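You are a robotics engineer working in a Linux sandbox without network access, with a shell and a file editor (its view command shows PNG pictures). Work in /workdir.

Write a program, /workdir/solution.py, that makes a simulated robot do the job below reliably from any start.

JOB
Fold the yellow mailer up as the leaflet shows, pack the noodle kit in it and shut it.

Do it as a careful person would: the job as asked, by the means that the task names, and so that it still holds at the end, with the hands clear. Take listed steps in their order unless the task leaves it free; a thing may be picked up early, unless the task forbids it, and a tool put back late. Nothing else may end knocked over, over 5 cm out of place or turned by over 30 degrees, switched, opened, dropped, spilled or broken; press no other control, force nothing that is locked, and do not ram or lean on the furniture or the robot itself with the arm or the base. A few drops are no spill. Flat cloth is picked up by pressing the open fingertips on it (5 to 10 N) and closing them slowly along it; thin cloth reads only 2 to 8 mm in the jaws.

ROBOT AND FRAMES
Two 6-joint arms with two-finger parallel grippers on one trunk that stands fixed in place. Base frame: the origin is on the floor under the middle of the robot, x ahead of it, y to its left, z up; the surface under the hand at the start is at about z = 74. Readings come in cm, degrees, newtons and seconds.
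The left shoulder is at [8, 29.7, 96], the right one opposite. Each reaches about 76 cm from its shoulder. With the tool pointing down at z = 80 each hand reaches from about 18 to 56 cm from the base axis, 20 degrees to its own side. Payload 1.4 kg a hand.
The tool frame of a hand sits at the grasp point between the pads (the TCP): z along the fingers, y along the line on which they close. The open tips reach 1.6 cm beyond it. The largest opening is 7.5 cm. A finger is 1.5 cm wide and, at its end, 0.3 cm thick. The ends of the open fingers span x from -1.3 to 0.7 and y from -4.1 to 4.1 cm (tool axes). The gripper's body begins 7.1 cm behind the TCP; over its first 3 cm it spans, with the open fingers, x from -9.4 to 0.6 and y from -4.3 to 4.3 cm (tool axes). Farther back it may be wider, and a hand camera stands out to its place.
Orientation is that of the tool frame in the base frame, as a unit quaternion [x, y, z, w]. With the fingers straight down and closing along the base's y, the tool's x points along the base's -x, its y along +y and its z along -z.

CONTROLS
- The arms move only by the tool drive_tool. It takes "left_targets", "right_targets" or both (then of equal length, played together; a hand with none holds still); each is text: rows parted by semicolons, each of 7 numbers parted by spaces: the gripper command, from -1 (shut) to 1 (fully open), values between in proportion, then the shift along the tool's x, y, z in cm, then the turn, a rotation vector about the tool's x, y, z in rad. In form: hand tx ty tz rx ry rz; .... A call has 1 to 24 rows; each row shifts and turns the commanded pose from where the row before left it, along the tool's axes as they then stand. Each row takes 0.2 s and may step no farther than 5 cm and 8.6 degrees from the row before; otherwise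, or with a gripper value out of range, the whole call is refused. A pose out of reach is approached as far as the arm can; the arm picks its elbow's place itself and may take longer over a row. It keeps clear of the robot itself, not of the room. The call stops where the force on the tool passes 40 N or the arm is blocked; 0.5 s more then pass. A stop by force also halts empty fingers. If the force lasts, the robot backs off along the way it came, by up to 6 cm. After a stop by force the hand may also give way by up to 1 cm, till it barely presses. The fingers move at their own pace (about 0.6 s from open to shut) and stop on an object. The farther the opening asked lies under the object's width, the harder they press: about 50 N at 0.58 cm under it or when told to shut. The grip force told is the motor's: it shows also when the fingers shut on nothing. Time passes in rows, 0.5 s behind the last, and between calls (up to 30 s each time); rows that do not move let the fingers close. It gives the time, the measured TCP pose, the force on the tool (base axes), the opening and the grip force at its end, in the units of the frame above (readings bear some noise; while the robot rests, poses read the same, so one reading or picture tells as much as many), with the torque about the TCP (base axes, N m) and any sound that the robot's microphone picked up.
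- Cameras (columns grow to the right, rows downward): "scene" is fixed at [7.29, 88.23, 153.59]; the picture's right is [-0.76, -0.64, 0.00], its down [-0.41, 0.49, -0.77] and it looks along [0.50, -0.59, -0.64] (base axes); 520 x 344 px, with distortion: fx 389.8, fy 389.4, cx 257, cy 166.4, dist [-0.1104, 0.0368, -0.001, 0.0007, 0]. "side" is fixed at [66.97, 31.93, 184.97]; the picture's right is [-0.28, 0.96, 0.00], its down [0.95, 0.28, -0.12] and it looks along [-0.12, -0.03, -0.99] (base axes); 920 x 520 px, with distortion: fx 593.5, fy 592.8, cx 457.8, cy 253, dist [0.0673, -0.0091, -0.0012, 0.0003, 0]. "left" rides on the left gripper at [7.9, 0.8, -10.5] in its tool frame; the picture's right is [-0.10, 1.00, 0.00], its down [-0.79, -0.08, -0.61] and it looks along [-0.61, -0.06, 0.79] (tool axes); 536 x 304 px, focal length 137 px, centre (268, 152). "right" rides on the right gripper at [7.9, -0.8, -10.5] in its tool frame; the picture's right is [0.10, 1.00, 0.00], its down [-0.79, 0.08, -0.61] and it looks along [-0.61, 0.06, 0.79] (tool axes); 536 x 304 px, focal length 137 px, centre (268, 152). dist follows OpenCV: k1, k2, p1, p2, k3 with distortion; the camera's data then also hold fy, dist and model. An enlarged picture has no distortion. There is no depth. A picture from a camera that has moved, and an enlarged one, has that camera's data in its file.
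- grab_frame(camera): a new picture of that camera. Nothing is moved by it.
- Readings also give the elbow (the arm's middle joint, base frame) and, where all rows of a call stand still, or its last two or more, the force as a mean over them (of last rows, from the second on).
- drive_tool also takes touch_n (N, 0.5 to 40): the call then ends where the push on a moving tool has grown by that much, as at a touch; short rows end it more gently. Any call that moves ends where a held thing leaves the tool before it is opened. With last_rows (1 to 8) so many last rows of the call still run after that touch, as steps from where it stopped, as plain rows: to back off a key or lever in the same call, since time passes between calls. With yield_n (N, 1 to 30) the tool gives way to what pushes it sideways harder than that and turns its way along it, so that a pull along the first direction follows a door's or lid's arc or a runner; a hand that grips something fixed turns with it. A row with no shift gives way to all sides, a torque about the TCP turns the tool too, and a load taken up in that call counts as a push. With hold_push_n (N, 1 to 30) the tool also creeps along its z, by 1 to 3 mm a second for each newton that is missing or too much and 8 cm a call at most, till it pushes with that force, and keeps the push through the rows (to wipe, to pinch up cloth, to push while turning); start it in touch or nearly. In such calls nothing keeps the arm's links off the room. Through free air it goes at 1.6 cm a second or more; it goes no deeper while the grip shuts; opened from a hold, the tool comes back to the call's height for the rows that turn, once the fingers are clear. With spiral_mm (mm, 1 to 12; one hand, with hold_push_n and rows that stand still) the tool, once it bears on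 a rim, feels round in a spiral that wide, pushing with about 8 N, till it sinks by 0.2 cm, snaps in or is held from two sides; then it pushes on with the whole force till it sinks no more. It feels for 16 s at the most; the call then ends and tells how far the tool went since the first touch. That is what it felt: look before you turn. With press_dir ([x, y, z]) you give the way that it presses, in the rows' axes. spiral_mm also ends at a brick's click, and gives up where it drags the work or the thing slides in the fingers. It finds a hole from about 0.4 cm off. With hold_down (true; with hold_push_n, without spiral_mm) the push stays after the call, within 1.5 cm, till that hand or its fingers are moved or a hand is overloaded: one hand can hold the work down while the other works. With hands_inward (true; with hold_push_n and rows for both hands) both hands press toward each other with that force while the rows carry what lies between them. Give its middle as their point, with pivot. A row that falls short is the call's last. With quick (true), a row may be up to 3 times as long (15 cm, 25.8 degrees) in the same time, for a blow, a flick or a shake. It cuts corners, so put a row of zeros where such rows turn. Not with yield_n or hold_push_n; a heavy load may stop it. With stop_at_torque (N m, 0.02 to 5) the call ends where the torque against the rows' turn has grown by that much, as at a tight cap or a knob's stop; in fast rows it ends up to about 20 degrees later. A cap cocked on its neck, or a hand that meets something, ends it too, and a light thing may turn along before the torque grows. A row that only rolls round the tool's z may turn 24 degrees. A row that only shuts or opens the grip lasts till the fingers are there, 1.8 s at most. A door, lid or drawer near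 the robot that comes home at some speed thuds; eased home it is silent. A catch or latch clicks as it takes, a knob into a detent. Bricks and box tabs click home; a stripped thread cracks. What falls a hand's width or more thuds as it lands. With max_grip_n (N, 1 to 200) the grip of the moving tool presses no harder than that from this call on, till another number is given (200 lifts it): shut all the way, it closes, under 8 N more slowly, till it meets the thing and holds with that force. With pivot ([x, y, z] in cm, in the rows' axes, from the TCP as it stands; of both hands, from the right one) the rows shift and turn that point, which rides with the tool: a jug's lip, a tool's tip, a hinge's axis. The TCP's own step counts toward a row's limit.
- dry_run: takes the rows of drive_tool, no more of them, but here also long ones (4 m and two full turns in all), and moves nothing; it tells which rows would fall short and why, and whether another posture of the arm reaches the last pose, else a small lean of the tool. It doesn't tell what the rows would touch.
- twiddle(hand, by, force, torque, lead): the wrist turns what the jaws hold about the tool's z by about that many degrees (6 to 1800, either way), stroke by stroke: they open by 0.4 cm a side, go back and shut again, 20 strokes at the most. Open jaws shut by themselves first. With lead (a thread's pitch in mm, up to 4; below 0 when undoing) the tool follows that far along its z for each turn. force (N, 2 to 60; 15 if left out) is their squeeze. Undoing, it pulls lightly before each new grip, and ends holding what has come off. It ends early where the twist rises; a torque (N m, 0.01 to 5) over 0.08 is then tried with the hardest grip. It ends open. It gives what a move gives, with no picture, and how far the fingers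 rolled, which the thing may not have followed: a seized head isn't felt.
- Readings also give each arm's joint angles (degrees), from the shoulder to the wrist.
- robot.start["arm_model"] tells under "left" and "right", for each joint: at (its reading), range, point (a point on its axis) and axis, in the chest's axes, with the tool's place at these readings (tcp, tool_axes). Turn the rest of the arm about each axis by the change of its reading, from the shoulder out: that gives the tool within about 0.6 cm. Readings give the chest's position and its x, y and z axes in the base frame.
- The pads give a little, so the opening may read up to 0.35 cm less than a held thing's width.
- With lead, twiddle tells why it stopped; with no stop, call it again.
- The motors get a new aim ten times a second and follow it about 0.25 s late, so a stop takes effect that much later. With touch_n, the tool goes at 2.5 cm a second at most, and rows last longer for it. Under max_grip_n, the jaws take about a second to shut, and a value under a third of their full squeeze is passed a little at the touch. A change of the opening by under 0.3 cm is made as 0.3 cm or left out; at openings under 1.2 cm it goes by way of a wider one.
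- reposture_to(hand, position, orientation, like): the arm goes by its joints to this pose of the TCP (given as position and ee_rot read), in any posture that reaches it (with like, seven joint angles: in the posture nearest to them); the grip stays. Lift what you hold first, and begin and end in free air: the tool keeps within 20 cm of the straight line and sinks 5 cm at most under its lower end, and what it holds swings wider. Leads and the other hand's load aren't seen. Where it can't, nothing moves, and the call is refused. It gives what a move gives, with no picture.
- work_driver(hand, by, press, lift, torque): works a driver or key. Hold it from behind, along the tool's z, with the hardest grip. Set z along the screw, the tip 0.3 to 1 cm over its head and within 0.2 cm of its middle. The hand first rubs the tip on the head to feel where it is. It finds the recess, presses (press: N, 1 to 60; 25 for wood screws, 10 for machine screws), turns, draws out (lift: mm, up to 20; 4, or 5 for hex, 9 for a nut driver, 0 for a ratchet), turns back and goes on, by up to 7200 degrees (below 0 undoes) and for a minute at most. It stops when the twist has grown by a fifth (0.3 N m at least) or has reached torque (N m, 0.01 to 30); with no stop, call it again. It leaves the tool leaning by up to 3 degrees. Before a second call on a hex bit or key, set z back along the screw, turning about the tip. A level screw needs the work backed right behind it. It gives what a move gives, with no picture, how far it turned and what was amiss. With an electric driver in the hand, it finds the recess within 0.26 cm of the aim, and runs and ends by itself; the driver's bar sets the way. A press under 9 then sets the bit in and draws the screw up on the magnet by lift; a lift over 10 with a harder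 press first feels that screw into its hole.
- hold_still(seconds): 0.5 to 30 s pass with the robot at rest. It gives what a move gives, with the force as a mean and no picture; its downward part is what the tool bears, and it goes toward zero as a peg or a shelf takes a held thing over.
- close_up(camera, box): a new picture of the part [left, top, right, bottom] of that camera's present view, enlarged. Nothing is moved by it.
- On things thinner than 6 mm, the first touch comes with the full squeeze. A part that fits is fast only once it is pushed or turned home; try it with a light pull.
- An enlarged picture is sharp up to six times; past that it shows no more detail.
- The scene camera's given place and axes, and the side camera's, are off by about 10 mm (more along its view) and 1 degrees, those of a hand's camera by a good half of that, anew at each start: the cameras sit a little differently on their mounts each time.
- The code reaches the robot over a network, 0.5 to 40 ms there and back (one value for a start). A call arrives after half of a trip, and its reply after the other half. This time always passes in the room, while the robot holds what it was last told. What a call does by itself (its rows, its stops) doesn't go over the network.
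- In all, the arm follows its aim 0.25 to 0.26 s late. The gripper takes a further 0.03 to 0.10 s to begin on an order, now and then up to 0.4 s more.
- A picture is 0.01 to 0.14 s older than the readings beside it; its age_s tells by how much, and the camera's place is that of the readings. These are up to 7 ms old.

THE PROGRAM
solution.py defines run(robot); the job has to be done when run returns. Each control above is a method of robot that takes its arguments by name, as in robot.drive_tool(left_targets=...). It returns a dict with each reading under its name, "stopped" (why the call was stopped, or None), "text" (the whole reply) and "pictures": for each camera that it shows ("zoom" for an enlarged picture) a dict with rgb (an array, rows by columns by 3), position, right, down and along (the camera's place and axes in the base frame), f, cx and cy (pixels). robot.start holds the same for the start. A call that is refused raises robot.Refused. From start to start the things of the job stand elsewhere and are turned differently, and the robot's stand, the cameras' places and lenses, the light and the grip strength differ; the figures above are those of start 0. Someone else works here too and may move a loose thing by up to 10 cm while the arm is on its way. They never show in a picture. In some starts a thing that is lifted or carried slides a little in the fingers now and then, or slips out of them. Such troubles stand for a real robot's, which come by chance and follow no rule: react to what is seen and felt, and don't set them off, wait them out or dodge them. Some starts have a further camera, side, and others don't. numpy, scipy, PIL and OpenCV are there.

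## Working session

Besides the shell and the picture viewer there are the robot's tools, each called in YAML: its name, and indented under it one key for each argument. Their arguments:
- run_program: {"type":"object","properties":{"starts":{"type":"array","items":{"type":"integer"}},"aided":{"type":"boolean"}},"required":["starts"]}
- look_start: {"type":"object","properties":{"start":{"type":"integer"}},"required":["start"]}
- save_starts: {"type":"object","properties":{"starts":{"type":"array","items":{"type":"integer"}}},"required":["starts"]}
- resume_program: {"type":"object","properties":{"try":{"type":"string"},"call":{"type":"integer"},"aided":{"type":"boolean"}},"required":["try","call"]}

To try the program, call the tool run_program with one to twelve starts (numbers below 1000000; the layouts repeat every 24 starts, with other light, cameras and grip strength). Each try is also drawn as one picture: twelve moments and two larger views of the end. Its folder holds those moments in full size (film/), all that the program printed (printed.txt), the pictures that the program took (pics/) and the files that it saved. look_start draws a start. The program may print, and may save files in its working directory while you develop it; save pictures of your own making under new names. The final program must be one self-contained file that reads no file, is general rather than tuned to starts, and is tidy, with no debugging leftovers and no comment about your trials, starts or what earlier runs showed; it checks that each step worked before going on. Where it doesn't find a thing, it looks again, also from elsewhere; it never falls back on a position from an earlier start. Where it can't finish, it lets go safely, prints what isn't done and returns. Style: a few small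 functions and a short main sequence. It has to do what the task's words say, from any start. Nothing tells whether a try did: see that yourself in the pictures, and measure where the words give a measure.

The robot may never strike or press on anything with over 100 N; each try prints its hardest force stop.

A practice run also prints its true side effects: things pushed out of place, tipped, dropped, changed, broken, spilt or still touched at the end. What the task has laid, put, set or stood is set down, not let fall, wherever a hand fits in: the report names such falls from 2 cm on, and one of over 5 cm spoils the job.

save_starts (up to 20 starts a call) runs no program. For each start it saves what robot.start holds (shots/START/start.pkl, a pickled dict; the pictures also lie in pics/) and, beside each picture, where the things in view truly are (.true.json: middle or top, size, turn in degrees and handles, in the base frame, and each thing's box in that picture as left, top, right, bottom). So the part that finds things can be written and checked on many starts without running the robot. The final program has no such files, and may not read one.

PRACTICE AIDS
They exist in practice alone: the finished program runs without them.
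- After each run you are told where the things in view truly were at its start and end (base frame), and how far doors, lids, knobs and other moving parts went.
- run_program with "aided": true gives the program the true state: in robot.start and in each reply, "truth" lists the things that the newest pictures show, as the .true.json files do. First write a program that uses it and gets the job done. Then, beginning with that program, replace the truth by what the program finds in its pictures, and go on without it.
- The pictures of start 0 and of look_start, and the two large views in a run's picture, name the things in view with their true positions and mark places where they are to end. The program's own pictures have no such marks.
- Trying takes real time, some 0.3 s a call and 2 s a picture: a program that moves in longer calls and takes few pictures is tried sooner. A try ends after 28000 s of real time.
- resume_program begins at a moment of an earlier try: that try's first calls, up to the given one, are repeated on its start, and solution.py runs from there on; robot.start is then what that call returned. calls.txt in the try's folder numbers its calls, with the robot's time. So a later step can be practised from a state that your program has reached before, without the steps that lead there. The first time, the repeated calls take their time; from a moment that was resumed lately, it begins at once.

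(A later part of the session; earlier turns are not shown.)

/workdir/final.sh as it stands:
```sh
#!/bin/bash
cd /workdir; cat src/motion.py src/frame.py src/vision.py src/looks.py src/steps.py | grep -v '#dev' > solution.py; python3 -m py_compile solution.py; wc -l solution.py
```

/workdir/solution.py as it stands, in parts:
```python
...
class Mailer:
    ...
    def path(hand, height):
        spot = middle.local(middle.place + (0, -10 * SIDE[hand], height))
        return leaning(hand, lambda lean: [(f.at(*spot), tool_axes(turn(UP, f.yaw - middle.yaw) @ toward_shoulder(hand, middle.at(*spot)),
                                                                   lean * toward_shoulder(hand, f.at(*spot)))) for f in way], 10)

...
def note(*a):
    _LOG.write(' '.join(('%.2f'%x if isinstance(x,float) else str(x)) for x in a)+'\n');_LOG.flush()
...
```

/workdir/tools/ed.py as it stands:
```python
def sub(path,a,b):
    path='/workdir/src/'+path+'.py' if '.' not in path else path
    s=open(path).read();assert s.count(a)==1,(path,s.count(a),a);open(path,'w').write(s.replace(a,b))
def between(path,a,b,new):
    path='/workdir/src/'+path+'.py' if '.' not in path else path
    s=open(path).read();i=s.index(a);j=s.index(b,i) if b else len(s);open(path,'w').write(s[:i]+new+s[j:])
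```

View /workdir/v/a.png

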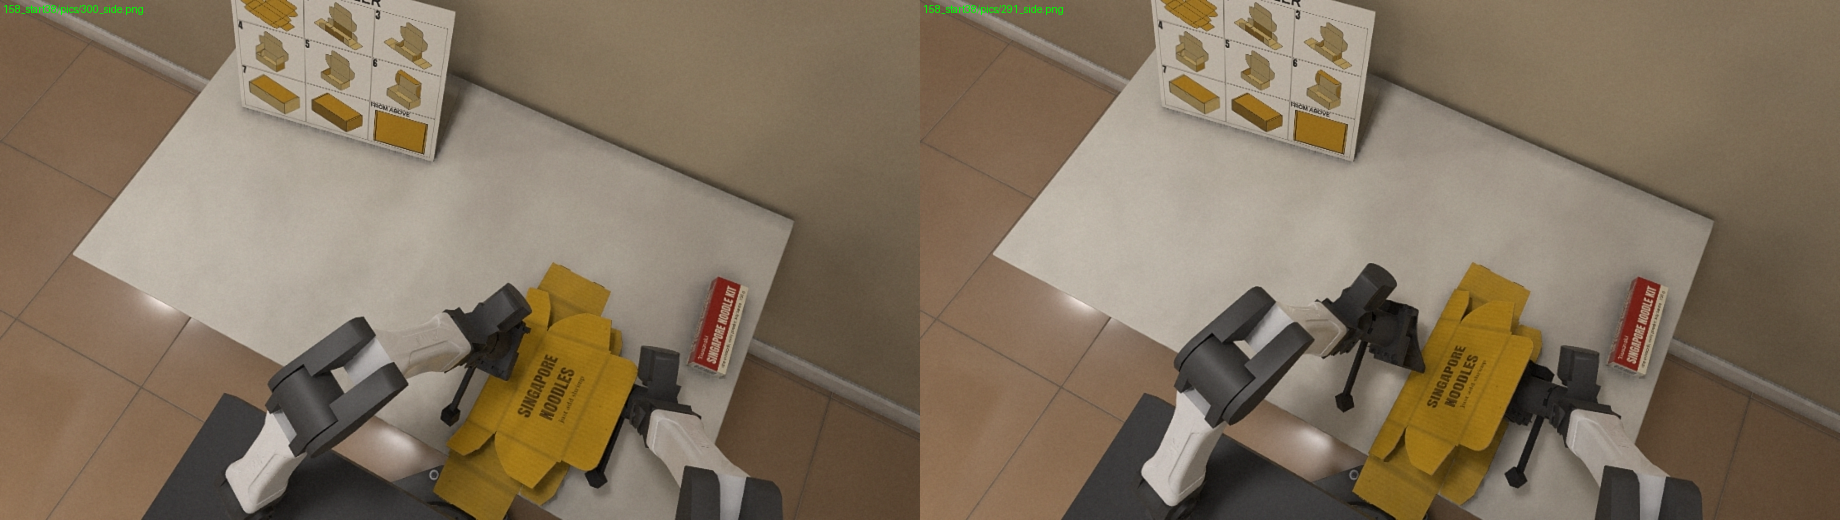

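```bash
cd /workdir; python3 - <<'E'
import sys;sys.path.insert(0,'tools')
from ed import sub
sub('steps',"""    except Trouble as trouble:
        note('  trouble, kit goes back:', trouble)  #dev""","""    except Trouble:
        note('  trouble, kit goes back:', __import__('sys').exc_info()[1])  #dev""")
sub('steps',"""        except Trouble as trouble:
            note('  trouble in', what, trouble)  #dev""","""        except Trouble:
            note('  trouble in', what, __import__('sys').exc_info()[1])  #dev""")
E
cp -r src src_159; ./final.sh; grep -nE "note\(|angles\(|#dev|TRUTH|truth|pickle|open\(|VERBOSE|compare|keep" solution.py; python3 -m pyflakes solution.py 2>&1 | head; awk 'length>150' solution.py | wc -l
```

```text
1410 solution.py
109:    """Degrees by which the pose keeps off the nearest joint limit."""
115:    """The pose itself or, where a joint would pass its limit, one that turns the tool as little as keeps the fingertips there."""
483:        normals = along[:, ::-1] * (1, -1) / (np.linalg.norm(along, axis=1, keepdims=True) + 1e-9)
848:    """Brings the blank before the robot with its lid to the left, on a track that keeps the lid clear of all else."""
922:    """Presses a wall far in and keeps it there till the crease has set."""
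python3.13: No module named pyflakes
0
```

run_program:
  starts: [77,78,79,80,81,82,83,84,85,86,87,88]

```text
start 77: the program ran to its end; ended at 1127 s after 547 calls; force stops 0; side effects: none; picture: runs/159_start77/film.png
truly, at the start (base frame, cm): yellow mailer middle [47.0, 17.9, 74.1], turned -79.0 degrees; noodle kit middle [55.2, -10.6, 76.0], turned 151.0 degrees; yellow mailer inside top [47.4, 18.0, 74.2], turned -79.0 degrees; yellow mailer left front ear middle [35.0, 29.1, 74.1], turned to -0.0 degrees (shut 90.0, open 0.0); yellow mailer front wall middle [37.5, 16.0, 74.1], turned to 0.0 degrees (shut 90.0, open 0.0); yellow mailer left outer wall middle [44.3, 31.4, 74.1], turned to 0.0 degrees (shut 90.0, open 0.0); yellow mailer left wall top middle [43.6, 34.6, 74.1], turned to 0.0 degrees (shut 90.0, open 0.0); yellow mailer left inner wall middle [43.0, 37.9, 74.1], turned to 0.0 degrees (shut 90.0, open 0.0); yellow mailer right front ear middle [40.3, 3.0, 74.1], turned to -0.0 degrees (shut 90.0, open 0.0); yellow mailer left back ear middle [53.7, 32.9, 74.1], turned to 0.0 degrees (shut 90.0, open 0.0); yellow mailer back wall middle [56.5, 19.9, 74.1], turned to -0.0 degrees (shut 90.0, open 0.0); yellow mailer right outer wall middle [49.7, 4.5, 74.1], turned to 0.0 degrees (shut 90.0, open 0.0); yellow mailer right wall top middle [50.4, 1.3, 74.1], turned to -0.0 degrees (shut 90.0, open 0.0); yellow mailer right inner wall middle [51.0, -2.0, 74.1], turned to -0.0 degrees (shut 90.0, open 0.0); yellow mailer right back ear middle [59.0, 6.8, 74.1], turned to 0.0 degrees (shut 90.0, open 0.0); yellow mailer left lid wing middle [63.7, 33.7, 74.1], turned to 0.0 degrees (shut 90.0, open 0.0)
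truly, at the end (base frame, cm): yellow mailer middle [42.6, 0.7, 74.1], turned -90.0 degrees; noodle kit middle [41.9, 0.8, 76.1], turned -88.0 degrees; yellow mailer inside top [43.0, 0.7, 74.2], turned -90.0 degrees; yellow mailer left wall top middle [42.6, 11.1, 80.3], turned to 88.9 degrees (shut 90.0, open 0.0); yellow mailer right wall top middle [42.6, -9.7, 80.3], turned to 87.2 degrees (shut 90.0, open 0.0); yellow mailer left outer wall middle [42.6, 11.3, 77.2], turned to 89.6 degrees (shut 90.0, open 0.0); yellow mailer left lid wing middle [42.5, 10.4, 77.7], turned to 90.6 degrees (shut 90.0, open 0.0); yellow mailer left back ear middle [46.2, 11.1, 77.0], turned to 89.6 degrees (shut 90.0, open 0.0); yellow mailer left inner wall middle [42.6, 10.8, 77.3], turned to 90.4 degrees (shut 90.0, open 0.0); yellow mailer left front ear middle [39.0, 11.1, 77.1], turned to 89.6 degrees (shut 90.0, open 0.0); yellow mailer right outer wall middle [42.6, -9.9, 77.2], turned to 89.6 degrees (shut 90.0, open 0.0); yellow mailer right lid wing middle [42.5, -9.0, 77.7], turned to 90.3 degrees (shut 90.0, open 0.0); yellow mailer right back ear middle [46.2, -9.6, 77.0], turned to 89.6 degrees (shut 90.0, open 0.0); yellow mailer right inner wall middle [42.6, -9.4, 77.3], turned to 92.1 degrees (shut 90.0, open 0.0); yellow mailer right front ear middle [38.9, -9.6, 77.1], turned to 89.6 degrees (shut 90.0, open 0.0); yellow mailer lid middle [42.7, 0.7, 80.1], turned to 91.4 degrees (shut 90.0, open 0.0)
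truly, parts that move: yellow mailer left front ear turns from 90 (shut) to 0 (open) degrees: -0 at the start, -10.3 to 152.7 on the way, 89.6 at the end; yellow mailer front wall turns from 90 (shut) to 0 (open) degrees: 0 at the start, 0 to 143 on the way, 89.4 at the end; yellow mailer left outer wall turns from 90 (shut) to 0 (open) degrees: 0 at the start, 0 to 90.4 on the way, 89.6 at the end; yellow mailer left wall top turns from 90 (shut) to 0 (open) degrees: 0 at the start, 0 to 104.1 on the way, 88.9 at the end; yellow mailer left inner wall turns from 90 (shut) to 0 (open) degrees: 0 at the start, 0 to 99.5 on the way, 90.4 at the end; yellow mailer right front ear turns from 90 (shut) to 0 (open) degrees: -0 at the start, -10.3 to 152.6 on the way, 89.6 at the end; yellow mailer left back ear turns from 90 (shut) to 0 (open) degrees: 0 at the start, -23.6 to 151.5 on the way, 89.6 at the end; yellow mailer back wall turns from 90 (shut) to 0 (open) degrees: -0 at the start, -0 to 147.7 on the way, 90.4 at the end
The noodle kit is packed and the mailer is shut.

start 78: the program ran to its end; ended at 1208 s after 575 calls; force stops 0; side effects: none; picture: runs/159_start78/film.png
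truly, at the start (base frame, cm): yellow mailer middle [43.7, 12.8, 74.1], turned -121.0 degrees; noodle kit middle [40.1, -17.8, 75.9], turned 86.0 degrees; yellow mailer inside top [44.1, 12.6, 74.2], turned -121.0 degrees; yellow mailer front wall middle [35.5, 17.9, 74.1], turned to 0.0 degrees (shut 90.0, open 0.0); yellow mailer left front ear middle [42.5, 29.2, 74.1], turned to -0.0 degrees (shut 90.0, open 0.0); yellow mailer right front ear middle [28.7, 6.4, 74.1], turned to -0.0 degrees (shut 90.0, open 0.0); yellow mailer left outer wall middle [50.8, 24.6, 74.1], turned to 0.0 degrees (shut 90.0, open 0.0); yellow mailer right outer wall middle [36.6, 1.1, 74.1], turned to 0.0 degrees (shut 90.0, open 0.0); yellow mailer left wall top middle [52.6, 27.4, 74.1], turned to 0.0 degrees (shut 90.0, open 0.0); yellow mailer back wall middle [52.0, 7.8, 74.1], turned to -0.0 degrees (shut 90.0, open 0.0); yellow mailer right wall top middle [34.9, -1.7, 74.1], turned to 0.0 degrees (shut 90.0, open 0.0); yellow mailer left inner wall middle [54.3, 30.2, 74.1], turned to 0.0 degrees (shut 90.0, open 0.0); yellow mailer right inner wall middle [33.2, -4.5, 74.1], turned to 0.0 degrees (shut 90.0, open 0.0); yellow mailer left back ear middle [58.8, 19.3, 74.1], turned to 0.0 degrees (shut 90.0, open 0.0); yellow mailer right back ear middle [45.0, -3.5, 74.1], turned to 0.0 degrees (shut 90.0, open 0.0); yellow mailer lid middle [60.2, 2.9, 74.1], turned to 0.0 degrees (shut 90.0, open 0.0)
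truly, at the end (base frame, cm): yellow mailer middle [43.5, 1.0, 74.1], turned -89.0 degrees; noodle kit middle [42.6, 0.9, 76.1], turned 93.0 degrees; yellow mailer inside top [43.9, 1.0, 74.2], turned -89.0 degrees; yellow mailer left wall top middle [43.3, 11.4, 80.3], turned to 87.4 degrees (shut 90.0, open 0.0); yellow mailer right wall top middle [43.7, -9.4, 80.3], turned to 87.0 degrees (shut 90.0, open 0.0); yellow mailer left outer wall middle [43.3, 11.6, 77.2], turned to 89.6 degrees (shut 90.0, open 0.0); yellow mailer left lid wing middle [43.2, 10.7, 77.7], turned to 91.4 degrees (shut 90.0, open 0.0); yellow mailer left inner wall middle [43.3, 11.1, 77.3], turned to 92.0 degrees (shut 90.0, open 0.0); yellow mailer left back ear middle [46.9, 11.4, 77.0], turned to 89.6 degrees (shut 90.0, open 0.0); yellow mailer left front ear middle [39.7, 11.3, 77.1], turned to 89.6 degrees (shut 90.0, open 0.0); yellow mailer right outer wall middle [43.7, -9.6, 77.2], turned to 89.6 degrees (shut 90.0, open 0.0); yellow mailer right lid wing middle [43.6, -8.7, 77.7], turned to 90.6 degrees (shut 90.0, open 0.0); yellow mailer right inner wall middle [43.7, -9.1, 77.3], turned to 92.3 degrees (shut 90.0, open 0.0); yellow mailer right back ear middle [47.3, -9.3, 77.0], turned to 89.6 degrees (shut 90.0, open 0.0); yellow mailer right front ear middle [40.0, -9.4, 77.1], turned to 89.6 degrees (shut 90.0, open 0.0); yellow mailer lid middle [43.6, 1.0, 80.1], turned to 91.4 degrees (shut 90.0, open 0.0)
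truly, parts that move: yellow mailer front wall turns from 90 (shut) to 0 (open) degrees: 0 at the start, 0 to 143.5 on the way, 89.4 at the end; yellow mailer left front ear turns from 90 (shut) to 0 (open) degrees: -0 at the start, -11.2 to 152 on the way, 89.6 at the end; yellow mailer right front ear turns from 90 (shut) to 0 (open) degrees: -0 at the start, -11.2 to 152.6 on the way, 89.6 at the end; yellow mailer left outer wall turns from 90 (shut) to 0 (open) degrees: 0 at the start, 0 to 90.4 on the way, 89.6 at the end; yellow mailer right outer wall turns from 90 (shut) to 0 (open) degrees: 0 at the start, 0 to 90.4 on the way, 89.6 at the end; yellow mailer left wall top turns from 90 (shut) to 0 (open) degrees: 0 at the start, 0 to 103.7 on the way, 87.4 at the end; yellow mailer back wall turns from 90 (shut) to 0 (open) degrees: -0 at the start, -0 to 146.9 on the way, 90.4 at the end; yellow mailer right wall top turns from 90 (shut) to 0 (open) degrees: 0 at the start, 0 to 103.5 on the way, 87 at the end
The noodle kit is packed and the mailer is shut.

start 79: the program ran to its end; ended at 1178 s after 574 calls; force stops 0; side effects: none; picture: runs/159_start79/film.png
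truly, at the start (base frame, cm): yellow mailer middle [45.9, 27.1, 74.1], turned -62.0 degrees; noodle kit middle [55.8, -16.2, 75.9], turned -62.0 degrees; yellow mailer inside top [46.2, 27.2, 74.2], turned -62.0 degrees; yellow mailer left front ear middle [31.1, 34.3, 74.1], turned to -0.0 degrees (shut 90.0, open 0.0); yellow mailer front wall middle [37.3, 22.5, 74.1], turned to 0.0 degrees (shut 90.0, open 0.0); yellow mailer left outer wall middle [39.4, 39.1, 74.1], turned to 0.0 degrees (shut 90.0, open 0.0); yellow mailer left wall top middle [37.8, 42.1, 74.1], turned to 0.0 degrees (shut 90.0, open 0.0); yellow mailer left inner wall middle [36.2, 45.0, 74.1], turned to 0.0 degrees (shut 90.0, open 0.0); yellow mailer right front ear middle [43.7, 10.8, 74.1], turned to -0.0 degrees (shut 90.0, open 0.0); yellow mailer left back ear middle [48.0, 43.3, 74.1], turned to 0.0 degrees (shut 90.0, open 0.0); yellow mailer back wall middle [54.4, 31.7, 74.1], turned to -0.0 degrees (shut 90.0, open 0.0); yellow mailer right outer wall middle [52.3, 15.0, 74.1], turned to 0.0 degrees (shut 90.0, open 0.0); yellow mailer right wall top middle [53.9, 12.1, 74.1], turned to 0.0 degrees (shut 90.0, open 0.0); yellow mailer right inner wall middle [55.5, 9.2, 74.1], turned to 0.0 degrees (shut 90.0, open 0.0); yellow mailer right back ear middle [60.6, 19.9, 74.1], turned to 0.0 degrees (shut 90.0, open 0.0); yellow mailer left lid wing middle [57.3, 47.0, 74.1], turned to 0.0 degrees (shut 90.0, open 0.0)
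truly, at the end (base frame, cm): yellow mailer middle [42.9, 0.7, 74.1], turned -89.0 degrees; noodle kit middle [42.5, 0.4, 76.1], turned 91.0 degrees; yellow mailer inside top [43.3, 0.7, 74.2], turned -89.0 degrees; yellow mailer left wall top middle [42.8, 11.0, 80.3], turned to 86.9 degrees (shut 90.0, open 0.0); yellow mailer right wall top middle [43.1, -9.7, 80.3], turned to 87.6 degrees (shut 90.0, open 0.0); yellow mailer left outer wall middle [42.8, 11.3, 77.2], turned to 89.6 degrees (shut 90.0, open 0.0); yellow mailer left lid wing middle [42.7, 10.4, 77.7], turned to 91.1 degrees (shut 90.0, open 0.0); yellow mailer left back ear middle [46.4, 11.1, 77.0], turned to 89.6 degrees (shut 90.0, open 0.0); yellow mailer left inner wall middle [42.8, 10.7, 77.3], turned to 92.5 degrees (shut 90.0, open 0.0); yellow mailer left front ear middle [39.1, 11.0, 77.1], turned to 89.6 degrees (shut 90.0, open 0.0); yellow mailer right outer wall middle [43.1, -9.9, 77.2], turned to 89.6 degrees (shut 90.0, open 0.0); yellow mailer right lid wing middle [43.0, -9.1, 77.7], turned to 90.4 degrees (shut 90.0, open 0.0); yellow mailer right inner wall middle [43.1, -9.4, 77.3], turned to 91.7 degrees (shut 90.0, open 0.0); yellow mailer right back ear middle [46.7, -9.7, 77.0], turned to 89.6 degrees (shut 90.0, open 0.0); yellow mailer right front ear middle [39.4, -9.8, 77.1], turned to 89.6 degrees (shut 90.0, open 0.0); yellow mailer lid middle [43.0, 0.7, 80.1], turned to 91.5 degrees (shut 90.0, open 0.0)
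truly, parts that move: yellow mailer left front ear turns from 90 (shut) to 0 (open) degrees: -0 at the start, -3.9 to 150.4 on the way, 89.6 at the end; yellow mailer front wall turns from 90 (shut) to 0 (open) degrees: 0 at the start, -0.3 to 139.5 on the way, 89.4 at the end; yellow mailer left outer wall turns from 90 (shut) to 0 (open) degrees: 0 at the start, 0 to 90.4 on the way, 89.6 at the end; yellow mailer left wall top turns from 90 (shut) to 0 (open) degrees: 0 at the start, -0.1 to 103.7 on the way, 86.9 at the end; yellow mailer left inner wall turns from 90 (shut) to 0 (open) degrees: 0 at the start, 0 to 110.4 on the way, 92.5 at the end; yellow mailer right front ear turns from 90 (shut) to 0 (open) degrees: -0 at the start, -3.9 to 152.5 on the way, 89.6 at the end; yellow mailer left back ear turns from 90 (shut) to 0 (open) degrees: 0 at the start, -24 to 151 on the way, 89.6 at the end; yellow mailer back wall turns from 90 (shut) to 0 (open) degrees: -0 at the start, -0 to 147.9 on the way, 90.3 at the end
The noodle kit is packed and the mailer is shut.

start 80: the program ran to its end; ended at 1251 s after 606 calls; force stops 0; side effects: none; picture: runs/159_start80/film.png
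truly, at the start (base frame, cm): yellow mailer middle [46.5, 18.0, 74.1], turned -129.0 degrees; noodle kit middle [46.7, -17.4, 75.9], turned 162.0 degrees; yellow mailer inside top [46.8, 17.7, 74.2], turned -129.0 degrees; yellow mailer front wall middle [39.0, 24.1, 74.1], turned to 0.0 degrees (shut 90.0, open 0.0); yellow mailer right front ear middle [30.6, 13.8, 74.1], turned to -0.0 degrees (shut 90.0, open 0.0); yellow mailer right outer wall middle [37.8, 7.4, 74.1], turned to 0.0 degrees (shut 90.0, open 0.0); yellow mailer right wall top middle [35.7, 4.8, 74.1], turned to 0.0 degrees (shut 90.0, open 0.0); yellow mailer left front ear middle [47.5, 34.3, 74.1], turned to -0.0 degrees (shut 90.0, open 0.0); yellow mailer right inner wall middle [33.6, 2.3, 74.1], turned to 0.0 degrees (shut 90.0, open 0.0); yellow mailer left outer wall middle [55.2, 28.5, 74.1], turned to 0.0 degrees (shut 90.0, open 0.0); yellow mailer back wall middle [54.0, 11.8, 74.1], turned to -0.0 degrees (shut 90.0, open 0.0); yellow mailer right back ear middle [45.4, 1.6, 74.1], turned to 0.0 degrees (shut 90.0, open 0.0); yellow mailer left wall top middle [57.3, 31.1, 74.1], turned to 0.0 degrees (shut 90.0, open 0.0); yellow mailer left inner wall middle [59.4, 33.7, 74.1], turned to 0.0 degrees (shut 90.0, open 0.0); yellow mailer left back ear middle [62.3, 22.2, 74.1], turned to 0.0 degrees (shut 90.0, open 0.0); yellow mailer lid middle [61.4, 5.7, 74.1], turned to 0.0 degrees (shut 90.0, open 0.0)
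truly, at the end (base frame, cm): yellow mailer middle [43.0, 0.5, 74.1], turned -89.0 degrees; noodle kit middle [42.2, -0.1, 76.1], turned -88.0 degrees; yellow mailer inside top [43.4, 0.5, 74.2], turned -89.0 degrees; yellow mailer left wall top middle [42.7, 10.9, 80.3], turned to 87.3 degrees (shut 90.0, open 0.0); yellow mailer right wall top middle [43.2, -9.9, 80.3], turned to 87.4 degrees (shut 90.0, open 0.0); yellow mailer left outer wall middle [42.7, 11.1, 77.2], turned to 89.6 degrees (shut 90.0, open 0.0); yellow mailer left lid wing middle [42.6, 10.2, 77.7], turned to 91.4 degrees (shut 90.0, open 0.0); yellow mailer left back ear middle [46.3, 11.0, 77.0], turned to 89.6 degrees (shut 90.0, open 0.0); yellow mailer left inner wall middle [42.7, 10.6, 77.3], turned to 92.0 degrees (shut 90.0, open 0.0); yellow mailer right outer wall middle [43.2, -10.1, 77.2], turned to 89.6 degrees (shut 90.0, open 0.0); yellow mailer right lid wing middle [43.1, -9.2, 77.7], turned to 90.3 degrees (shut 90.0, open 0.0); yellow mailer right inner wall middle [43.2, -9.6, 77.3], turned to 92.0 degrees (shut 90.0, open 0.0); yellow mailer right back ear middle [46.8, -9.8, 77.0], turned to 89.6 degrees (shut 90.0, open 0.0); yellow mailer left front ear middle [39.0, 10.8, 77.1], turned to 89.6 degrees (shut 90.0, open 0.0); yellow mailer right front ear middle [39.6, -9.9, 77.1], turned to 89.6 degrees (shut 90.0, open 0.0); yellow mailer lid middle [43.0, 0.5, 80.1], turned to 91.4 degrees (shut 90.0, open 0.0)
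truly, parts that move: yellow mailer front wall turns from 90 (shut) to 0 (open) degrees: 0 at the start, 0 to 143 on the way, 89.4 at the end; yellow mailer right front ear turns from 90 (shut) to 0 (open) degrees: -0 at the start, -10.2 to 151.7 on the way, 89.6 at the end; yellow mailer right outer wall turns from 90 (shut) to 0 (open) degrees: 0 at the start, 0 to 90.4 on the way, 89.6 at the end; yellow mailer right wall top turns from 90 (shut) to 0 (open) degrees: 0 at the start, 0 to 103.1 on the way, 87.4 at the end; yellow mailer left front ear turns from 90 (shut) to 0 (open) degrees: -0 at the start, -10.2 to 152 on the way, 89.6 at the end; yellow mailer right inner wall turns from 90 (shut) to 0 (open) degrees: 0 at the start, -0.1 to 105.7 on the way, 92 at the end; yellow mailer left outer wall turns from 90 (shut) to 0 (open) degrees: 0 at the start, 0 to 90.4 on the way, 89.6 at the end; yellow mailer back wall turns from 90 (shut) to 0 (open) degrees: -0 at the start, -0 to 149.2 on the way, 90.4 at the end
The noodle kit is packed and the mailer is shut.

start 81: the program ran to its end; ended at 1181 s after 567 calls; force stops 0; side effects: none; picture: runs/159_start81/film.png
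truly, at the start (base frame, cm): yellow mailer middle [35.9, 21.6, 74.1], turned -93.0 degrees; noodle kit middle [43.6, -23.1, 75.9], turned 57.0 degrees; yellow mailer inside top [36.3, 21.6, 74.2], turned -93.0 degrees; yellow mailer right inner wall middle [35.0, 1.3, 74.1], turned to 0.0 degrees (shut 90.0, open 0.0); yellow mailer right wall top middle [35.2, 4.6, 74.1], turned to 0.0 degrees (shut 90.0, open 0.0); yellow mailer right front ear middle [25.8, 8.7, 74.1], turned to -0.0 degrees (shut 90.0, open 0.0); yellow mailer right outer wall middle [35.3, 7.9, 74.1], turned to 0.0 degrees (shut 90.0, open 0.0); yellow mailer front wall middle [26.3, 22.0, 74.1], turned to 0.0 degrees (shut 90.0, open 0.0); yellow mailer left outer wall middle [36.5, 35.3, 74.1], turned to 0.0 degrees (shut 90.0, open 0.0); yellow mailer back wall middle [45.6, 21.2, 74.1], turned to -0.0 degrees (shut 90.0, open 0.0); yellow mailer left front ear middle [27.0, 35.3, 74.1], turned to -0.0 degrees (shut 90.0, open 0.0); yellow mailer right back ear middle [44.9, 7.9, 74.1], turned to 0.0 degrees (shut 90.0, open 0.0); yellow mailer left wall top middle [36.7, 38.6, 74.1], turned to 0.0 degrees (shut 90.0, open 0.0); yellow mailer left back ear middle [46.0, 34.5, 74.1], turned to 0.0 degrees (shut 90.0, open 0.0); yellow mailer left inner wall middle [36.8, 41.9, 74.1], turned to 0.0 degrees (shut 90.0, open 0.0); yellow mailer lid middle [55.2, 20.7, 74.1], turned to 0.0 degrees (shut 90.0, open 0.0)
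truly, at the end (base frame, cm): yellow mailer middle [43.2, -0.1, 74.1], turned -89.0 degrees; noodle kit middle [42.8, -0.4, 76.1], turned 92.0 degrees; yellow mailer inside top [43.6, 0.0, 74.2], turned -89.0 degrees; yellow mailer left wall top middle [43.0, 10.3, 80.3], turned to 86.9 degrees (shut 90.0, open 0.0); yellow mailer right wall top middle [43.5, -10.4, 80.3], turned to 88.1 degrees (shut 90.0, open 0.0); yellow mailer left outer wall middle [43.0, 10.5, 77.2], turned to 89.6 degrees (shut 90.0, open 0.0); yellow mailer left lid wing middle [42.9, 9.7, 77.7], turned to 90.6 degrees (shut 90.0, open 0.0); yellow mailer right outer wall middle [43.5, -10.7, 77.2], turned to 89.6 degrees (shut 90.0, open 0.0); yellow mailer left back ear middle [46.6, 10.4, 77.0], turned to 89.6 degrees (shut 90.0, open 0.0); yellow mailer left inner wall middle [43.0, 10.0, 77.3], turned to 92.4 degrees (shut 90.0, open 0.0); yellow mailer right inner wall middle [43.5, -10.1, 77.3], turned to 91.2 degrees (shut 90.0, open 0.0); yellow mailer left front ear middle [39.3, 10.2, 77.1], turned to 89.6 degrees (shut 90.0, open 0.0); yellow mailer right front ear middle [39.8, -10.5, 77.1], turned to 89.6 degrees (shut 90.0, open 0.0); yellow mailer lid middle [43.3, -0.1, 80.1], turned to 91.5 degrees (shut 90.0, open 0.0); yellow mailer back wall middle [49.8, 0.1, 77.2], turned to 90.3 degrees (shut 90.0, open 0.0); yellow mailer tuck flap middle [36.8, -0.2, 77.1], turned to 88.1 degrees (shut 90.0, open 0.0)
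truly, parts that move: yellow mailer right inner wall turns from 90 (shut) to 0 (open) degrees: 0 at the start, -0.1 to 102.3 on the way, 91.2 at the end; yellow mailer right wall top turns from 90 (shut) to 0 (open) degrees: 0 at the start, 0 to 103.5 on the way, 88.1 at the end; yellow mailer right front ear turns from 90 (shut) to 0 (open) degrees: -0 at the start, -13.8 to 153.5 on the way, 89.6 at the end; yellow mailer right outer wall turns from 90 (shut) to 0 (open) degrees: 0 at the start, -0.1 to 90.4 on the way, 89.6 at the end; yellow mailer front wall turns from 90 (shut) to 0 (open) degrees: 0 at the start, -0.1 to 144.8 on the way, 89.4 at the end; yellow mailer left outer wall turns from 90 (shut) to 0 (open) degrees: 0 at the start, 0 to 90.4 on the way, 89.6 at the end; yellow mailer back wall turns from 90 (shut) to 0 (open) degrees: -0 at the start, -0 to 147.8 on the way, 90.3 at the end; yellow mailer left front ear turns from 90 (shut) to 0 (open) degrees: -0 at the start, -13.8 to 150.8 on the way, 89.6 at the end
The noodle kit is packed and the mailer is shut.

start 82: the program ran to its end; ended at 1215 s after 583 calls; force stops 0; side effects: none; picture: runs/159_start82/film.png
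truly, at the start (base frame, cm): yellow mailer middle [37.1, 2.7, 74.1], turned -106.0 degrees; noodle kit middle [67.0, -23.2, 75.9], turned 130.0 degrees; yellow mailer inside top [37.5, 2.6, 74.2], turned -106.0 degrees; yellow mailer right inner wall middle [31.6, -16.9, 74.1], turned to 0.0 degrees (shut 90.0, open 0.0); yellow mailer right wall top middle [32.5, -13.7, 74.1], turned to 0.0 degrees (shut 90.0, open 0.0); yellow mailer front wall middle [27.8, 5.3, 74.1], turned to 0.0 degrees (shut 90.0, open 0.0); yellow mailer left front ear middle [31.5, 18.1, 74.1], turned to -0.0 degrees (shut 90.0, open 0.0); yellow mailer right outer wall middle [33.4, -10.5, 74.1], turned to 0.0 degrees (shut 90.0, open 0.0); yellow mailer right back ear middle [42.7, -12.7, 74.1], turned to 0.0 degrees (shut 90.0, open 0.0); yellow mailer left outer wall middle [40.8, 15.9, 74.1], turned to 0.0 degrees (shut 90.0, open 0.0); yellow mailer left wall top middle [41.7, 19.1, 74.1], turned to 0.0 degrees (shut 90.0, open 0.0); yellow mailer right front ear middle [24.3, -7.5, 74.1], turned to -0.0 degrees (shut 90.0, open 0.0); yellow mailer left inner wall middle [42.6, 22.3, 74.1], turned to 0.0 degrees (shut 90.0, open 0.0); yellow mailer back wall middle [46.4, 0.1, 74.1], turned to -0.0 degrees (shut 90.0, open 0.0); yellow mailer left back ear middle [49.9, 12.9, 74.1], turned to 0.0 degrees (shut 90.0, open 0.0); yellow mailer right lid wing middle [52.6, -14.3, 74.1], turned to 0.0 degrees (shut 90.0, open 0.0)
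truly, at the end (base frame, cm): yellow mailer middle [42.3, 0.3, 74.1], turned -89.0 degrees; noodle kit middle [41.3, 0.2, 76.1], turned -87.0 degrees; yellow mailer inside top [42.7, 0.3, 74.2], turned -89.0 degrees; yellow mailer left wall top middle [42.1, 10.7, 80.3], turned to 87.7 degrees (shut 90.0, open 0.0); yellow mailer right wall top middle [42.4, -10.0, 80.3], turned to 86.8 degrees (shut 90.0, open 0.0); yellow mailer left outer wall middle [42.1, 10.9, 77.2], turned to 89.6 degrees (shut 90.0, open 0.0); yellow mailer left back ear middle [45.7, 10.8, 77.0], turned to 89.6 degrees (shut 90.0, open 0.0); yellow mailer left lid wing middle [42.0, 10.0, 77.7], turned to 91.5 degrees (shut 90.0, open 0.0); yellow mailer left inner wall middle [42.1, 10.4, 77.3], turned to 91.6 degrees (shut 90.0, open 0.0); yellow mailer right outer wall middle [42.4, -10.3, 77.2], turned to 89.6 degrees (shut 90.0, open 0.0); yellow mailer right lid wing middle [42.3, -9.4, 77.7], turned to 90.6 degrees (shut 90.0, open 0.0); yellow mailer right inner wall middle [42.4, -9.7, 77.3], turned to 92.6 degrees (shut 90.0, open 0.0); yellow mailer right back ear middle [46.0, -10.0, 77.0], turned to 89.6 degrees (shut 90.0, open 0.0); yellow mailer left front ear middle [38.5, 10.7, 77.1], turned to 89.6 degrees (shut 90.0, open 0.0); yellow mailer right front ear middle [38.7, -10.1, 77.1], turned to 89.6 degrees (shut 90.0, open 0.0); yellow mailer lid middle [42.3, 0.3, 80.1], turned to 91.5 degrees (shut 90.0, open 0.0)
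truly, parts that move: yellow mailer right inner wall turns from 90 (shut) to 0 (open) degrees: 0 at the start, -0.1 to 110.7 on the way, 92.6 at the end; yellow mailer right wall top turns from 90 (shut) to 0 (open) degrees: 0 at the start, 0 to 103.3 on the way, 86.8 at the end; yellow mailer front wall turns from 90 (shut) to 0 (open) degrees: 0 at the start, 0 to 146.2 on the way, 89.4 at the end; yellow mailer left front ear turns from 90 (shut) to 0 (open) degrees: -0 at the start, -19.4 to 150.6 on the way, 89.6 at the end; yellow mailer right outer wall turns from 90 (shut) to 0 (open) degrees: 0 at the start, 0 to 90.4 on the way, 89.6 at the end; yellow mailer right back ear turns from 90 (shut) to 0 (open) degrees: 0 at the start, -17.7 to 147.7 on the way, 89.6 at the end; yellow mailer left outer wall turns from 90 (shut) to 0 (open) degrees: 0 at the start, 0 to 90.4 on the way, 89.6 at the end; yellow mailer left wall top turns from 90 (shut) to 0 (open) degrees: 0 at the start, 0 to 102.7 on the way, 87.7 at the end
The noodle kit is packed and the mailer is shut.

start 83: the program ran to its end; ended at 1232 s after 594 calls; force stops 0; side effects: none; picture: runs/159_start83/film.png
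truly, at the start (base frame, cm): yellow mailer middle [44.4, 31.5, 74.1], turned -133.0 degrees; noodle kit middle [50.0, -8.9, 75.9], turned 174.0 degrees; yellow mailer inside top [44.7, 31.2, 74.2], turned -133.0 degrees; yellow mailer right front ear middle [28.4, 28.2, 74.1], turned to -0.0 degrees (shut 90.0, open 0.0); yellow mailer front wall middle [37.3, 38.1, 74.1], turned to 0.0 degrees (shut 90.0, open 0.0); yellow mailer right outer wall middle [35.1, 21.4, 74.1], turned to 0.0 degrees (shut 90.0, open 0.0); yellow mailer right wall top middle [32.8, 19.0, 74.1], turned to 0.0 degrees (shut 90.0, open 0.0); yellow mailer right inner wall middle [30.6, 16.6, 74.1], turned to 0.0 degrees (shut 90.0, open 0.0); yellow mailer left front ear middle [46.5, 47.7, 74.1], turned to -0.0 degrees (shut 90.0, open 0.0); yellow mailer right back ear middle [42.3, 15.2, 74.1], turned to 0.0 degrees (shut 90.0, open 0.0); yellow mailer back wall middle [51.5, 24.8, 74.1], turned to -0.0 degrees (shut 90.0, open 0.0); yellow mailer left outer wall middle [53.8, 41.5, 74.1], turned to 0.0 degrees (shut 90.0, open 0.0); yellow mailer left wall top middle [56.0, 43.9, 74.1], turned to 0.0 degrees (shut 90.0, open 0.0); yellow mailer left inner wall middle [58.3, 46.3, 74.1], turned to 0.0 degrees (shut 90.0, open 0.0); yellow mailer left back ear middle [60.5, 34.7, 74.1], turned to 0.0 degrees (shut 90.0, open 0.0); yellow mailer right lid wing middle [50.4, 9.3, 74.1], turned to 0.0 degrees (shut 90.0, open 0.0)
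truly, at the end (base frame, cm): yellow mailer middle [42.9, 1.0, 74.1], turned -89.0 degrees; noodle kit middle [42.2, 0.7, 76.1], turned -87.0 degrees; yellow mailer inside top [43.3, 1.0, 74.2], turned -89.0 degrees; yellow mailer left wall top middle [42.7, 11.4, 80.3], turned to 87.8 degrees (shut 90.0, open 0.0); yellow mailer right wall top middle [43.1, -9.4, 80.3], turned to 87.0 degrees (shut 90.0, open 0.0); yellow mailer left outer wall middle [42.7, 11.6, 77.2], turned to 89.6 degrees (shut 90.0, open 0.0); yellow mailer left lid wing middle [42.6, 10.7, 77.7], turned to 91.4 degrees (shut 90.0, open 0.0); yellow mailer left back ear middle [46.3, 11.4, 77.0], turned to 89.6 degrees (shut 90.0, open 0.0); yellow mailer left inner wall middle [42.7, 11.1, 77.3], turned to 91.5 degrees (shut 90.0, open 0.0); yellow mailer left front ear middle [39.0, 11.3, 77.1], turned to 89.6 degrees (shut 90.0, open 0.0); yellow mailer right outer wall middle [43.1, -9.6, 77.2], turned to 89.6 degrees (shut 90.0, open 0.0); yellow mailer right lid wing middle [43.0, -8.7, 77.7], turned to 91.4 degrees (shut 90.0, open 0.0); yellow mailer right inner wall middle [43.1, -9.1, 77.3], turned to 92.4 degrees (shut 90.0, open 0.0); yellow mailer right back ear middle [46.8, -9.3, 77.0], turned to 89.6 degrees (shut 90.0, open 0.0); yellow mailer right front ear middle [39.5, -9.4, 77.1], turned to 89.6 degrees (shut 90.0, open 0.0); yellow mailer lid middle [43.0, 1.0, 80.1], turned to 91.3 degrees (shut 90.0, open 0.0)
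truly, parts that move: yellow mailer right front ear turns from 90 (shut) to 0 (open) degrees: -0 at the start, -14.3 to 152.9 on the way, 89.6 at the end; yellow mailer front wall turns from 90 (shut) to 0 (open) degrees: 0 at the start, 0 to 145 on the way, 89.4 at the end; yellow mailer right outer wall turns from 90 (shut) to 0 (open) degrees: 0 at the start, 0 to 90.4 on the way, 89.6 at the end; yellow mailer right wall top turns from 90 (shut) to 0 (open) degrees: 0 at the start, -0.1 to 103.4 on the way, 87 at the end; yellow mailer right inner wall turns from 90 (shut) to 0 (open) degrees: 0 at the start, -0.1 to 116.7 on the way, 92.4 at the end; yellow mailer left front ear turns from 90 (shut) to 0 (open) degrees: -0 at the start, -14.3 to 155.8 on the way, 89.6 at the end; yellow mailer right back ear turns from 90 (shut) to 0 (open) degrees: 0 at the start, -26.5 to 149.2 on the way, 89.6 at the end; yellow mailer back wall turns from 90 (shut) to 0 (open) degrees: -0 at the start, -0 to 148.7 on the way, 90.5 at the end
The noodle kit is packed and the mailer is shut.

start 84: the program ran to its end; ended at 1350 s after 637 calls; force stops 0; side effects: none; picture: runs/159_start84/film.png
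truly, at the start (base frame, cm): yellow mailer middle [47.0, 31.4, 74.1], turned 19.0 degrees; noodle kit middle [46.6, -10.5, 75.9], turned 66.0 degrees; yellow mailer inside top [46.9, 31.8, 74.2], turned 19.0 degrees; yellow mailer left back ear middle [31.4, 36.2, 74.1], turned to 0.0 degrees (shut 90.0, open 0.0); yellow mailer left wall top middle [30.9, 26.0, 74.1], turned to 0.0 degrees (shut 90.0, open 0.0); yellow mailer left outer wall middle [34.1, 27.1, 74.1], turned to 0.0 degrees (shut 90.0, open 0.0); yellow mailer left inner wall middle [27.8, 24.9, 74.1], turned to 0.0 degrees (shut 90.0, open 0.0); yellow mailer left lid wing middle [29.3, 46.1, 74.1], turned to 0.0 degrees (shut 90.0, open 0.0); yellow mailer back wall middle [43.9, 40.6, 74.1], turned to -0.0 degrees (shut 90.0, open 0.0); yellow mailer left front ear middle [37.5, 18.1, 74.1], turned to -0.0 degrees (shut 90.0, open 0.0); yellow mailer lid middle [40.9, 49.7, 74.1], turned to 0.0 degrees (shut 90.0, open 0.0); yellow mailer front wall middle [50.1, 22.3, 74.1], turned to 0.0 degrees (shut 90.0, open 0.0); yellow mailer tuck flap middle [37.9, 58.5, 74.1], turned to -0.0 degrees (shut 90.0, open 0.0); yellow mailer right back ear middle [56.6, 44.7, 74.1], turned to 0.0 degrees (shut 90.0, open 0.0); yellow mailer right lid wing middle [52.3, 53.8, 74.1], turned to 0.0 degrees (shut 90.0, open 0.0); yellow mailer right outer wall middle [60.0, 35.8, 74.1], turned to 0.0 degrees (shut 90.0, open 0.0)
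truly, at the end (base frame, cm): yellow mailer middle [43.2, 0.7, 74.1], turned -89.0 degrees; noodle kit middle [42.8, 0.4, 76.1], turned 93.0 degrees; yellow mailer inside top [43.6, 0.7, 74.2], turned -89.0 degrees; yellow mailer left wall top middle [43.0, 11.1, 80.3], turned to 87.1 degrees (shut 90.0, open 0.0); yellow mailer right wall top middle [43.4, -9.7, 80.3], turned to 88.7 degrees (shut 90.0, open 0.0); yellow mailer left outer wall middle [43.0, 11.3, 77.2], turned to 89.6 degrees (shut 90.0, open 0.0); yellow mailer left lid wing middle [43.0, 10.5, 77.7], turned to 89.1 degrees (shut 90.0, open 0.0); yellow mailer left back ear middle [46.7, 11.1, 77.0], turned to 89.6 degrees (shut 90.0, open 0.0); yellow mailer left inner wall middle [43.0, 10.8, 77.3], turned to 92.2 degrees (shut 90.0, open 0.0); yellow mailer left front ear middle [39.4, 11.0, 77.1], turned to 89.6 degrees (shut 90.0, open 0.0); yellow mailer right outer wall middle [43.4, -9.9, 77.2], turned to 89.6 degrees (shut 90.0, open 0.0); yellow mailer right lid wing middle [43.3, -9.0, 77.7], turned to 91.5 degrees (shut 90.0, open 0.0); yellow mailer right inner wall middle [43.4, -9.4, 77.3], turned to 90.6 degrees (shut 90.0, open 0.0); yellow mailer right back ear middle [47.0, -9.6, 77.0], turned to 89.6 degrees (shut 90.0, open 0.0); yellow mailer right front ear middle [39.8, -9.7, 77.1], turned to 89.6 degrees (shut 90.0, open 0.0); yellow mailer lid middle [43.3, 0.7, 80.1], turned to 91.4 degrees (shut 90.0, open 0.0)
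truly, parts that move: yellow mailer left back ear turns from 90 (shut) to 0 (open) degrees: 0 at the start, -33.6 to 151.3 on the way, 89.6 at the end; yellow mailer left wall top turns from 90 (shut) to 0 (open) degrees: 0 at the start, -10.4 to 103.8 on the way, 87.1 at the end; yellow mailer left outer wall turns from 90 (shut) to 0 (open) degrees: 0 at the start, 0 to 90.4 on the way, 89.6 at the end; yellow mailer left inner wall turns from 90 (shut) to 0 (open) degrees: 0 at the start, -10.3 to 110.2 on the way, 92.2 at the end; yellow mailer left lid wing turns from 90 (shut) to 0 (open) degrees: 0 at the start, -17 to 150.1 on the way, 89.1 at the end; yellow mailer back wall turns from 90 (shut) to 0 (open) degrees: -0 at the start, -0 to 151.5 on the way, 90.4 at the end; yellow mailer left front ear turns from 90 (shut) to 0 (open) degrees: -0 at the start, -0 to 151.2 on the way, 89.6 at the end; yellow mailer lid turns from 90 (shut) to 0 (open) degrees: 0 at the start, -8.3 to 91.5 on the way, 91.4 at the end
The noodle kit is packed and the mailer is shut.

start 85: the program ran to its end; ended at 1243 s after 597 calls; force stops 0; side effects: none; picture: runs/159_start85/film.png
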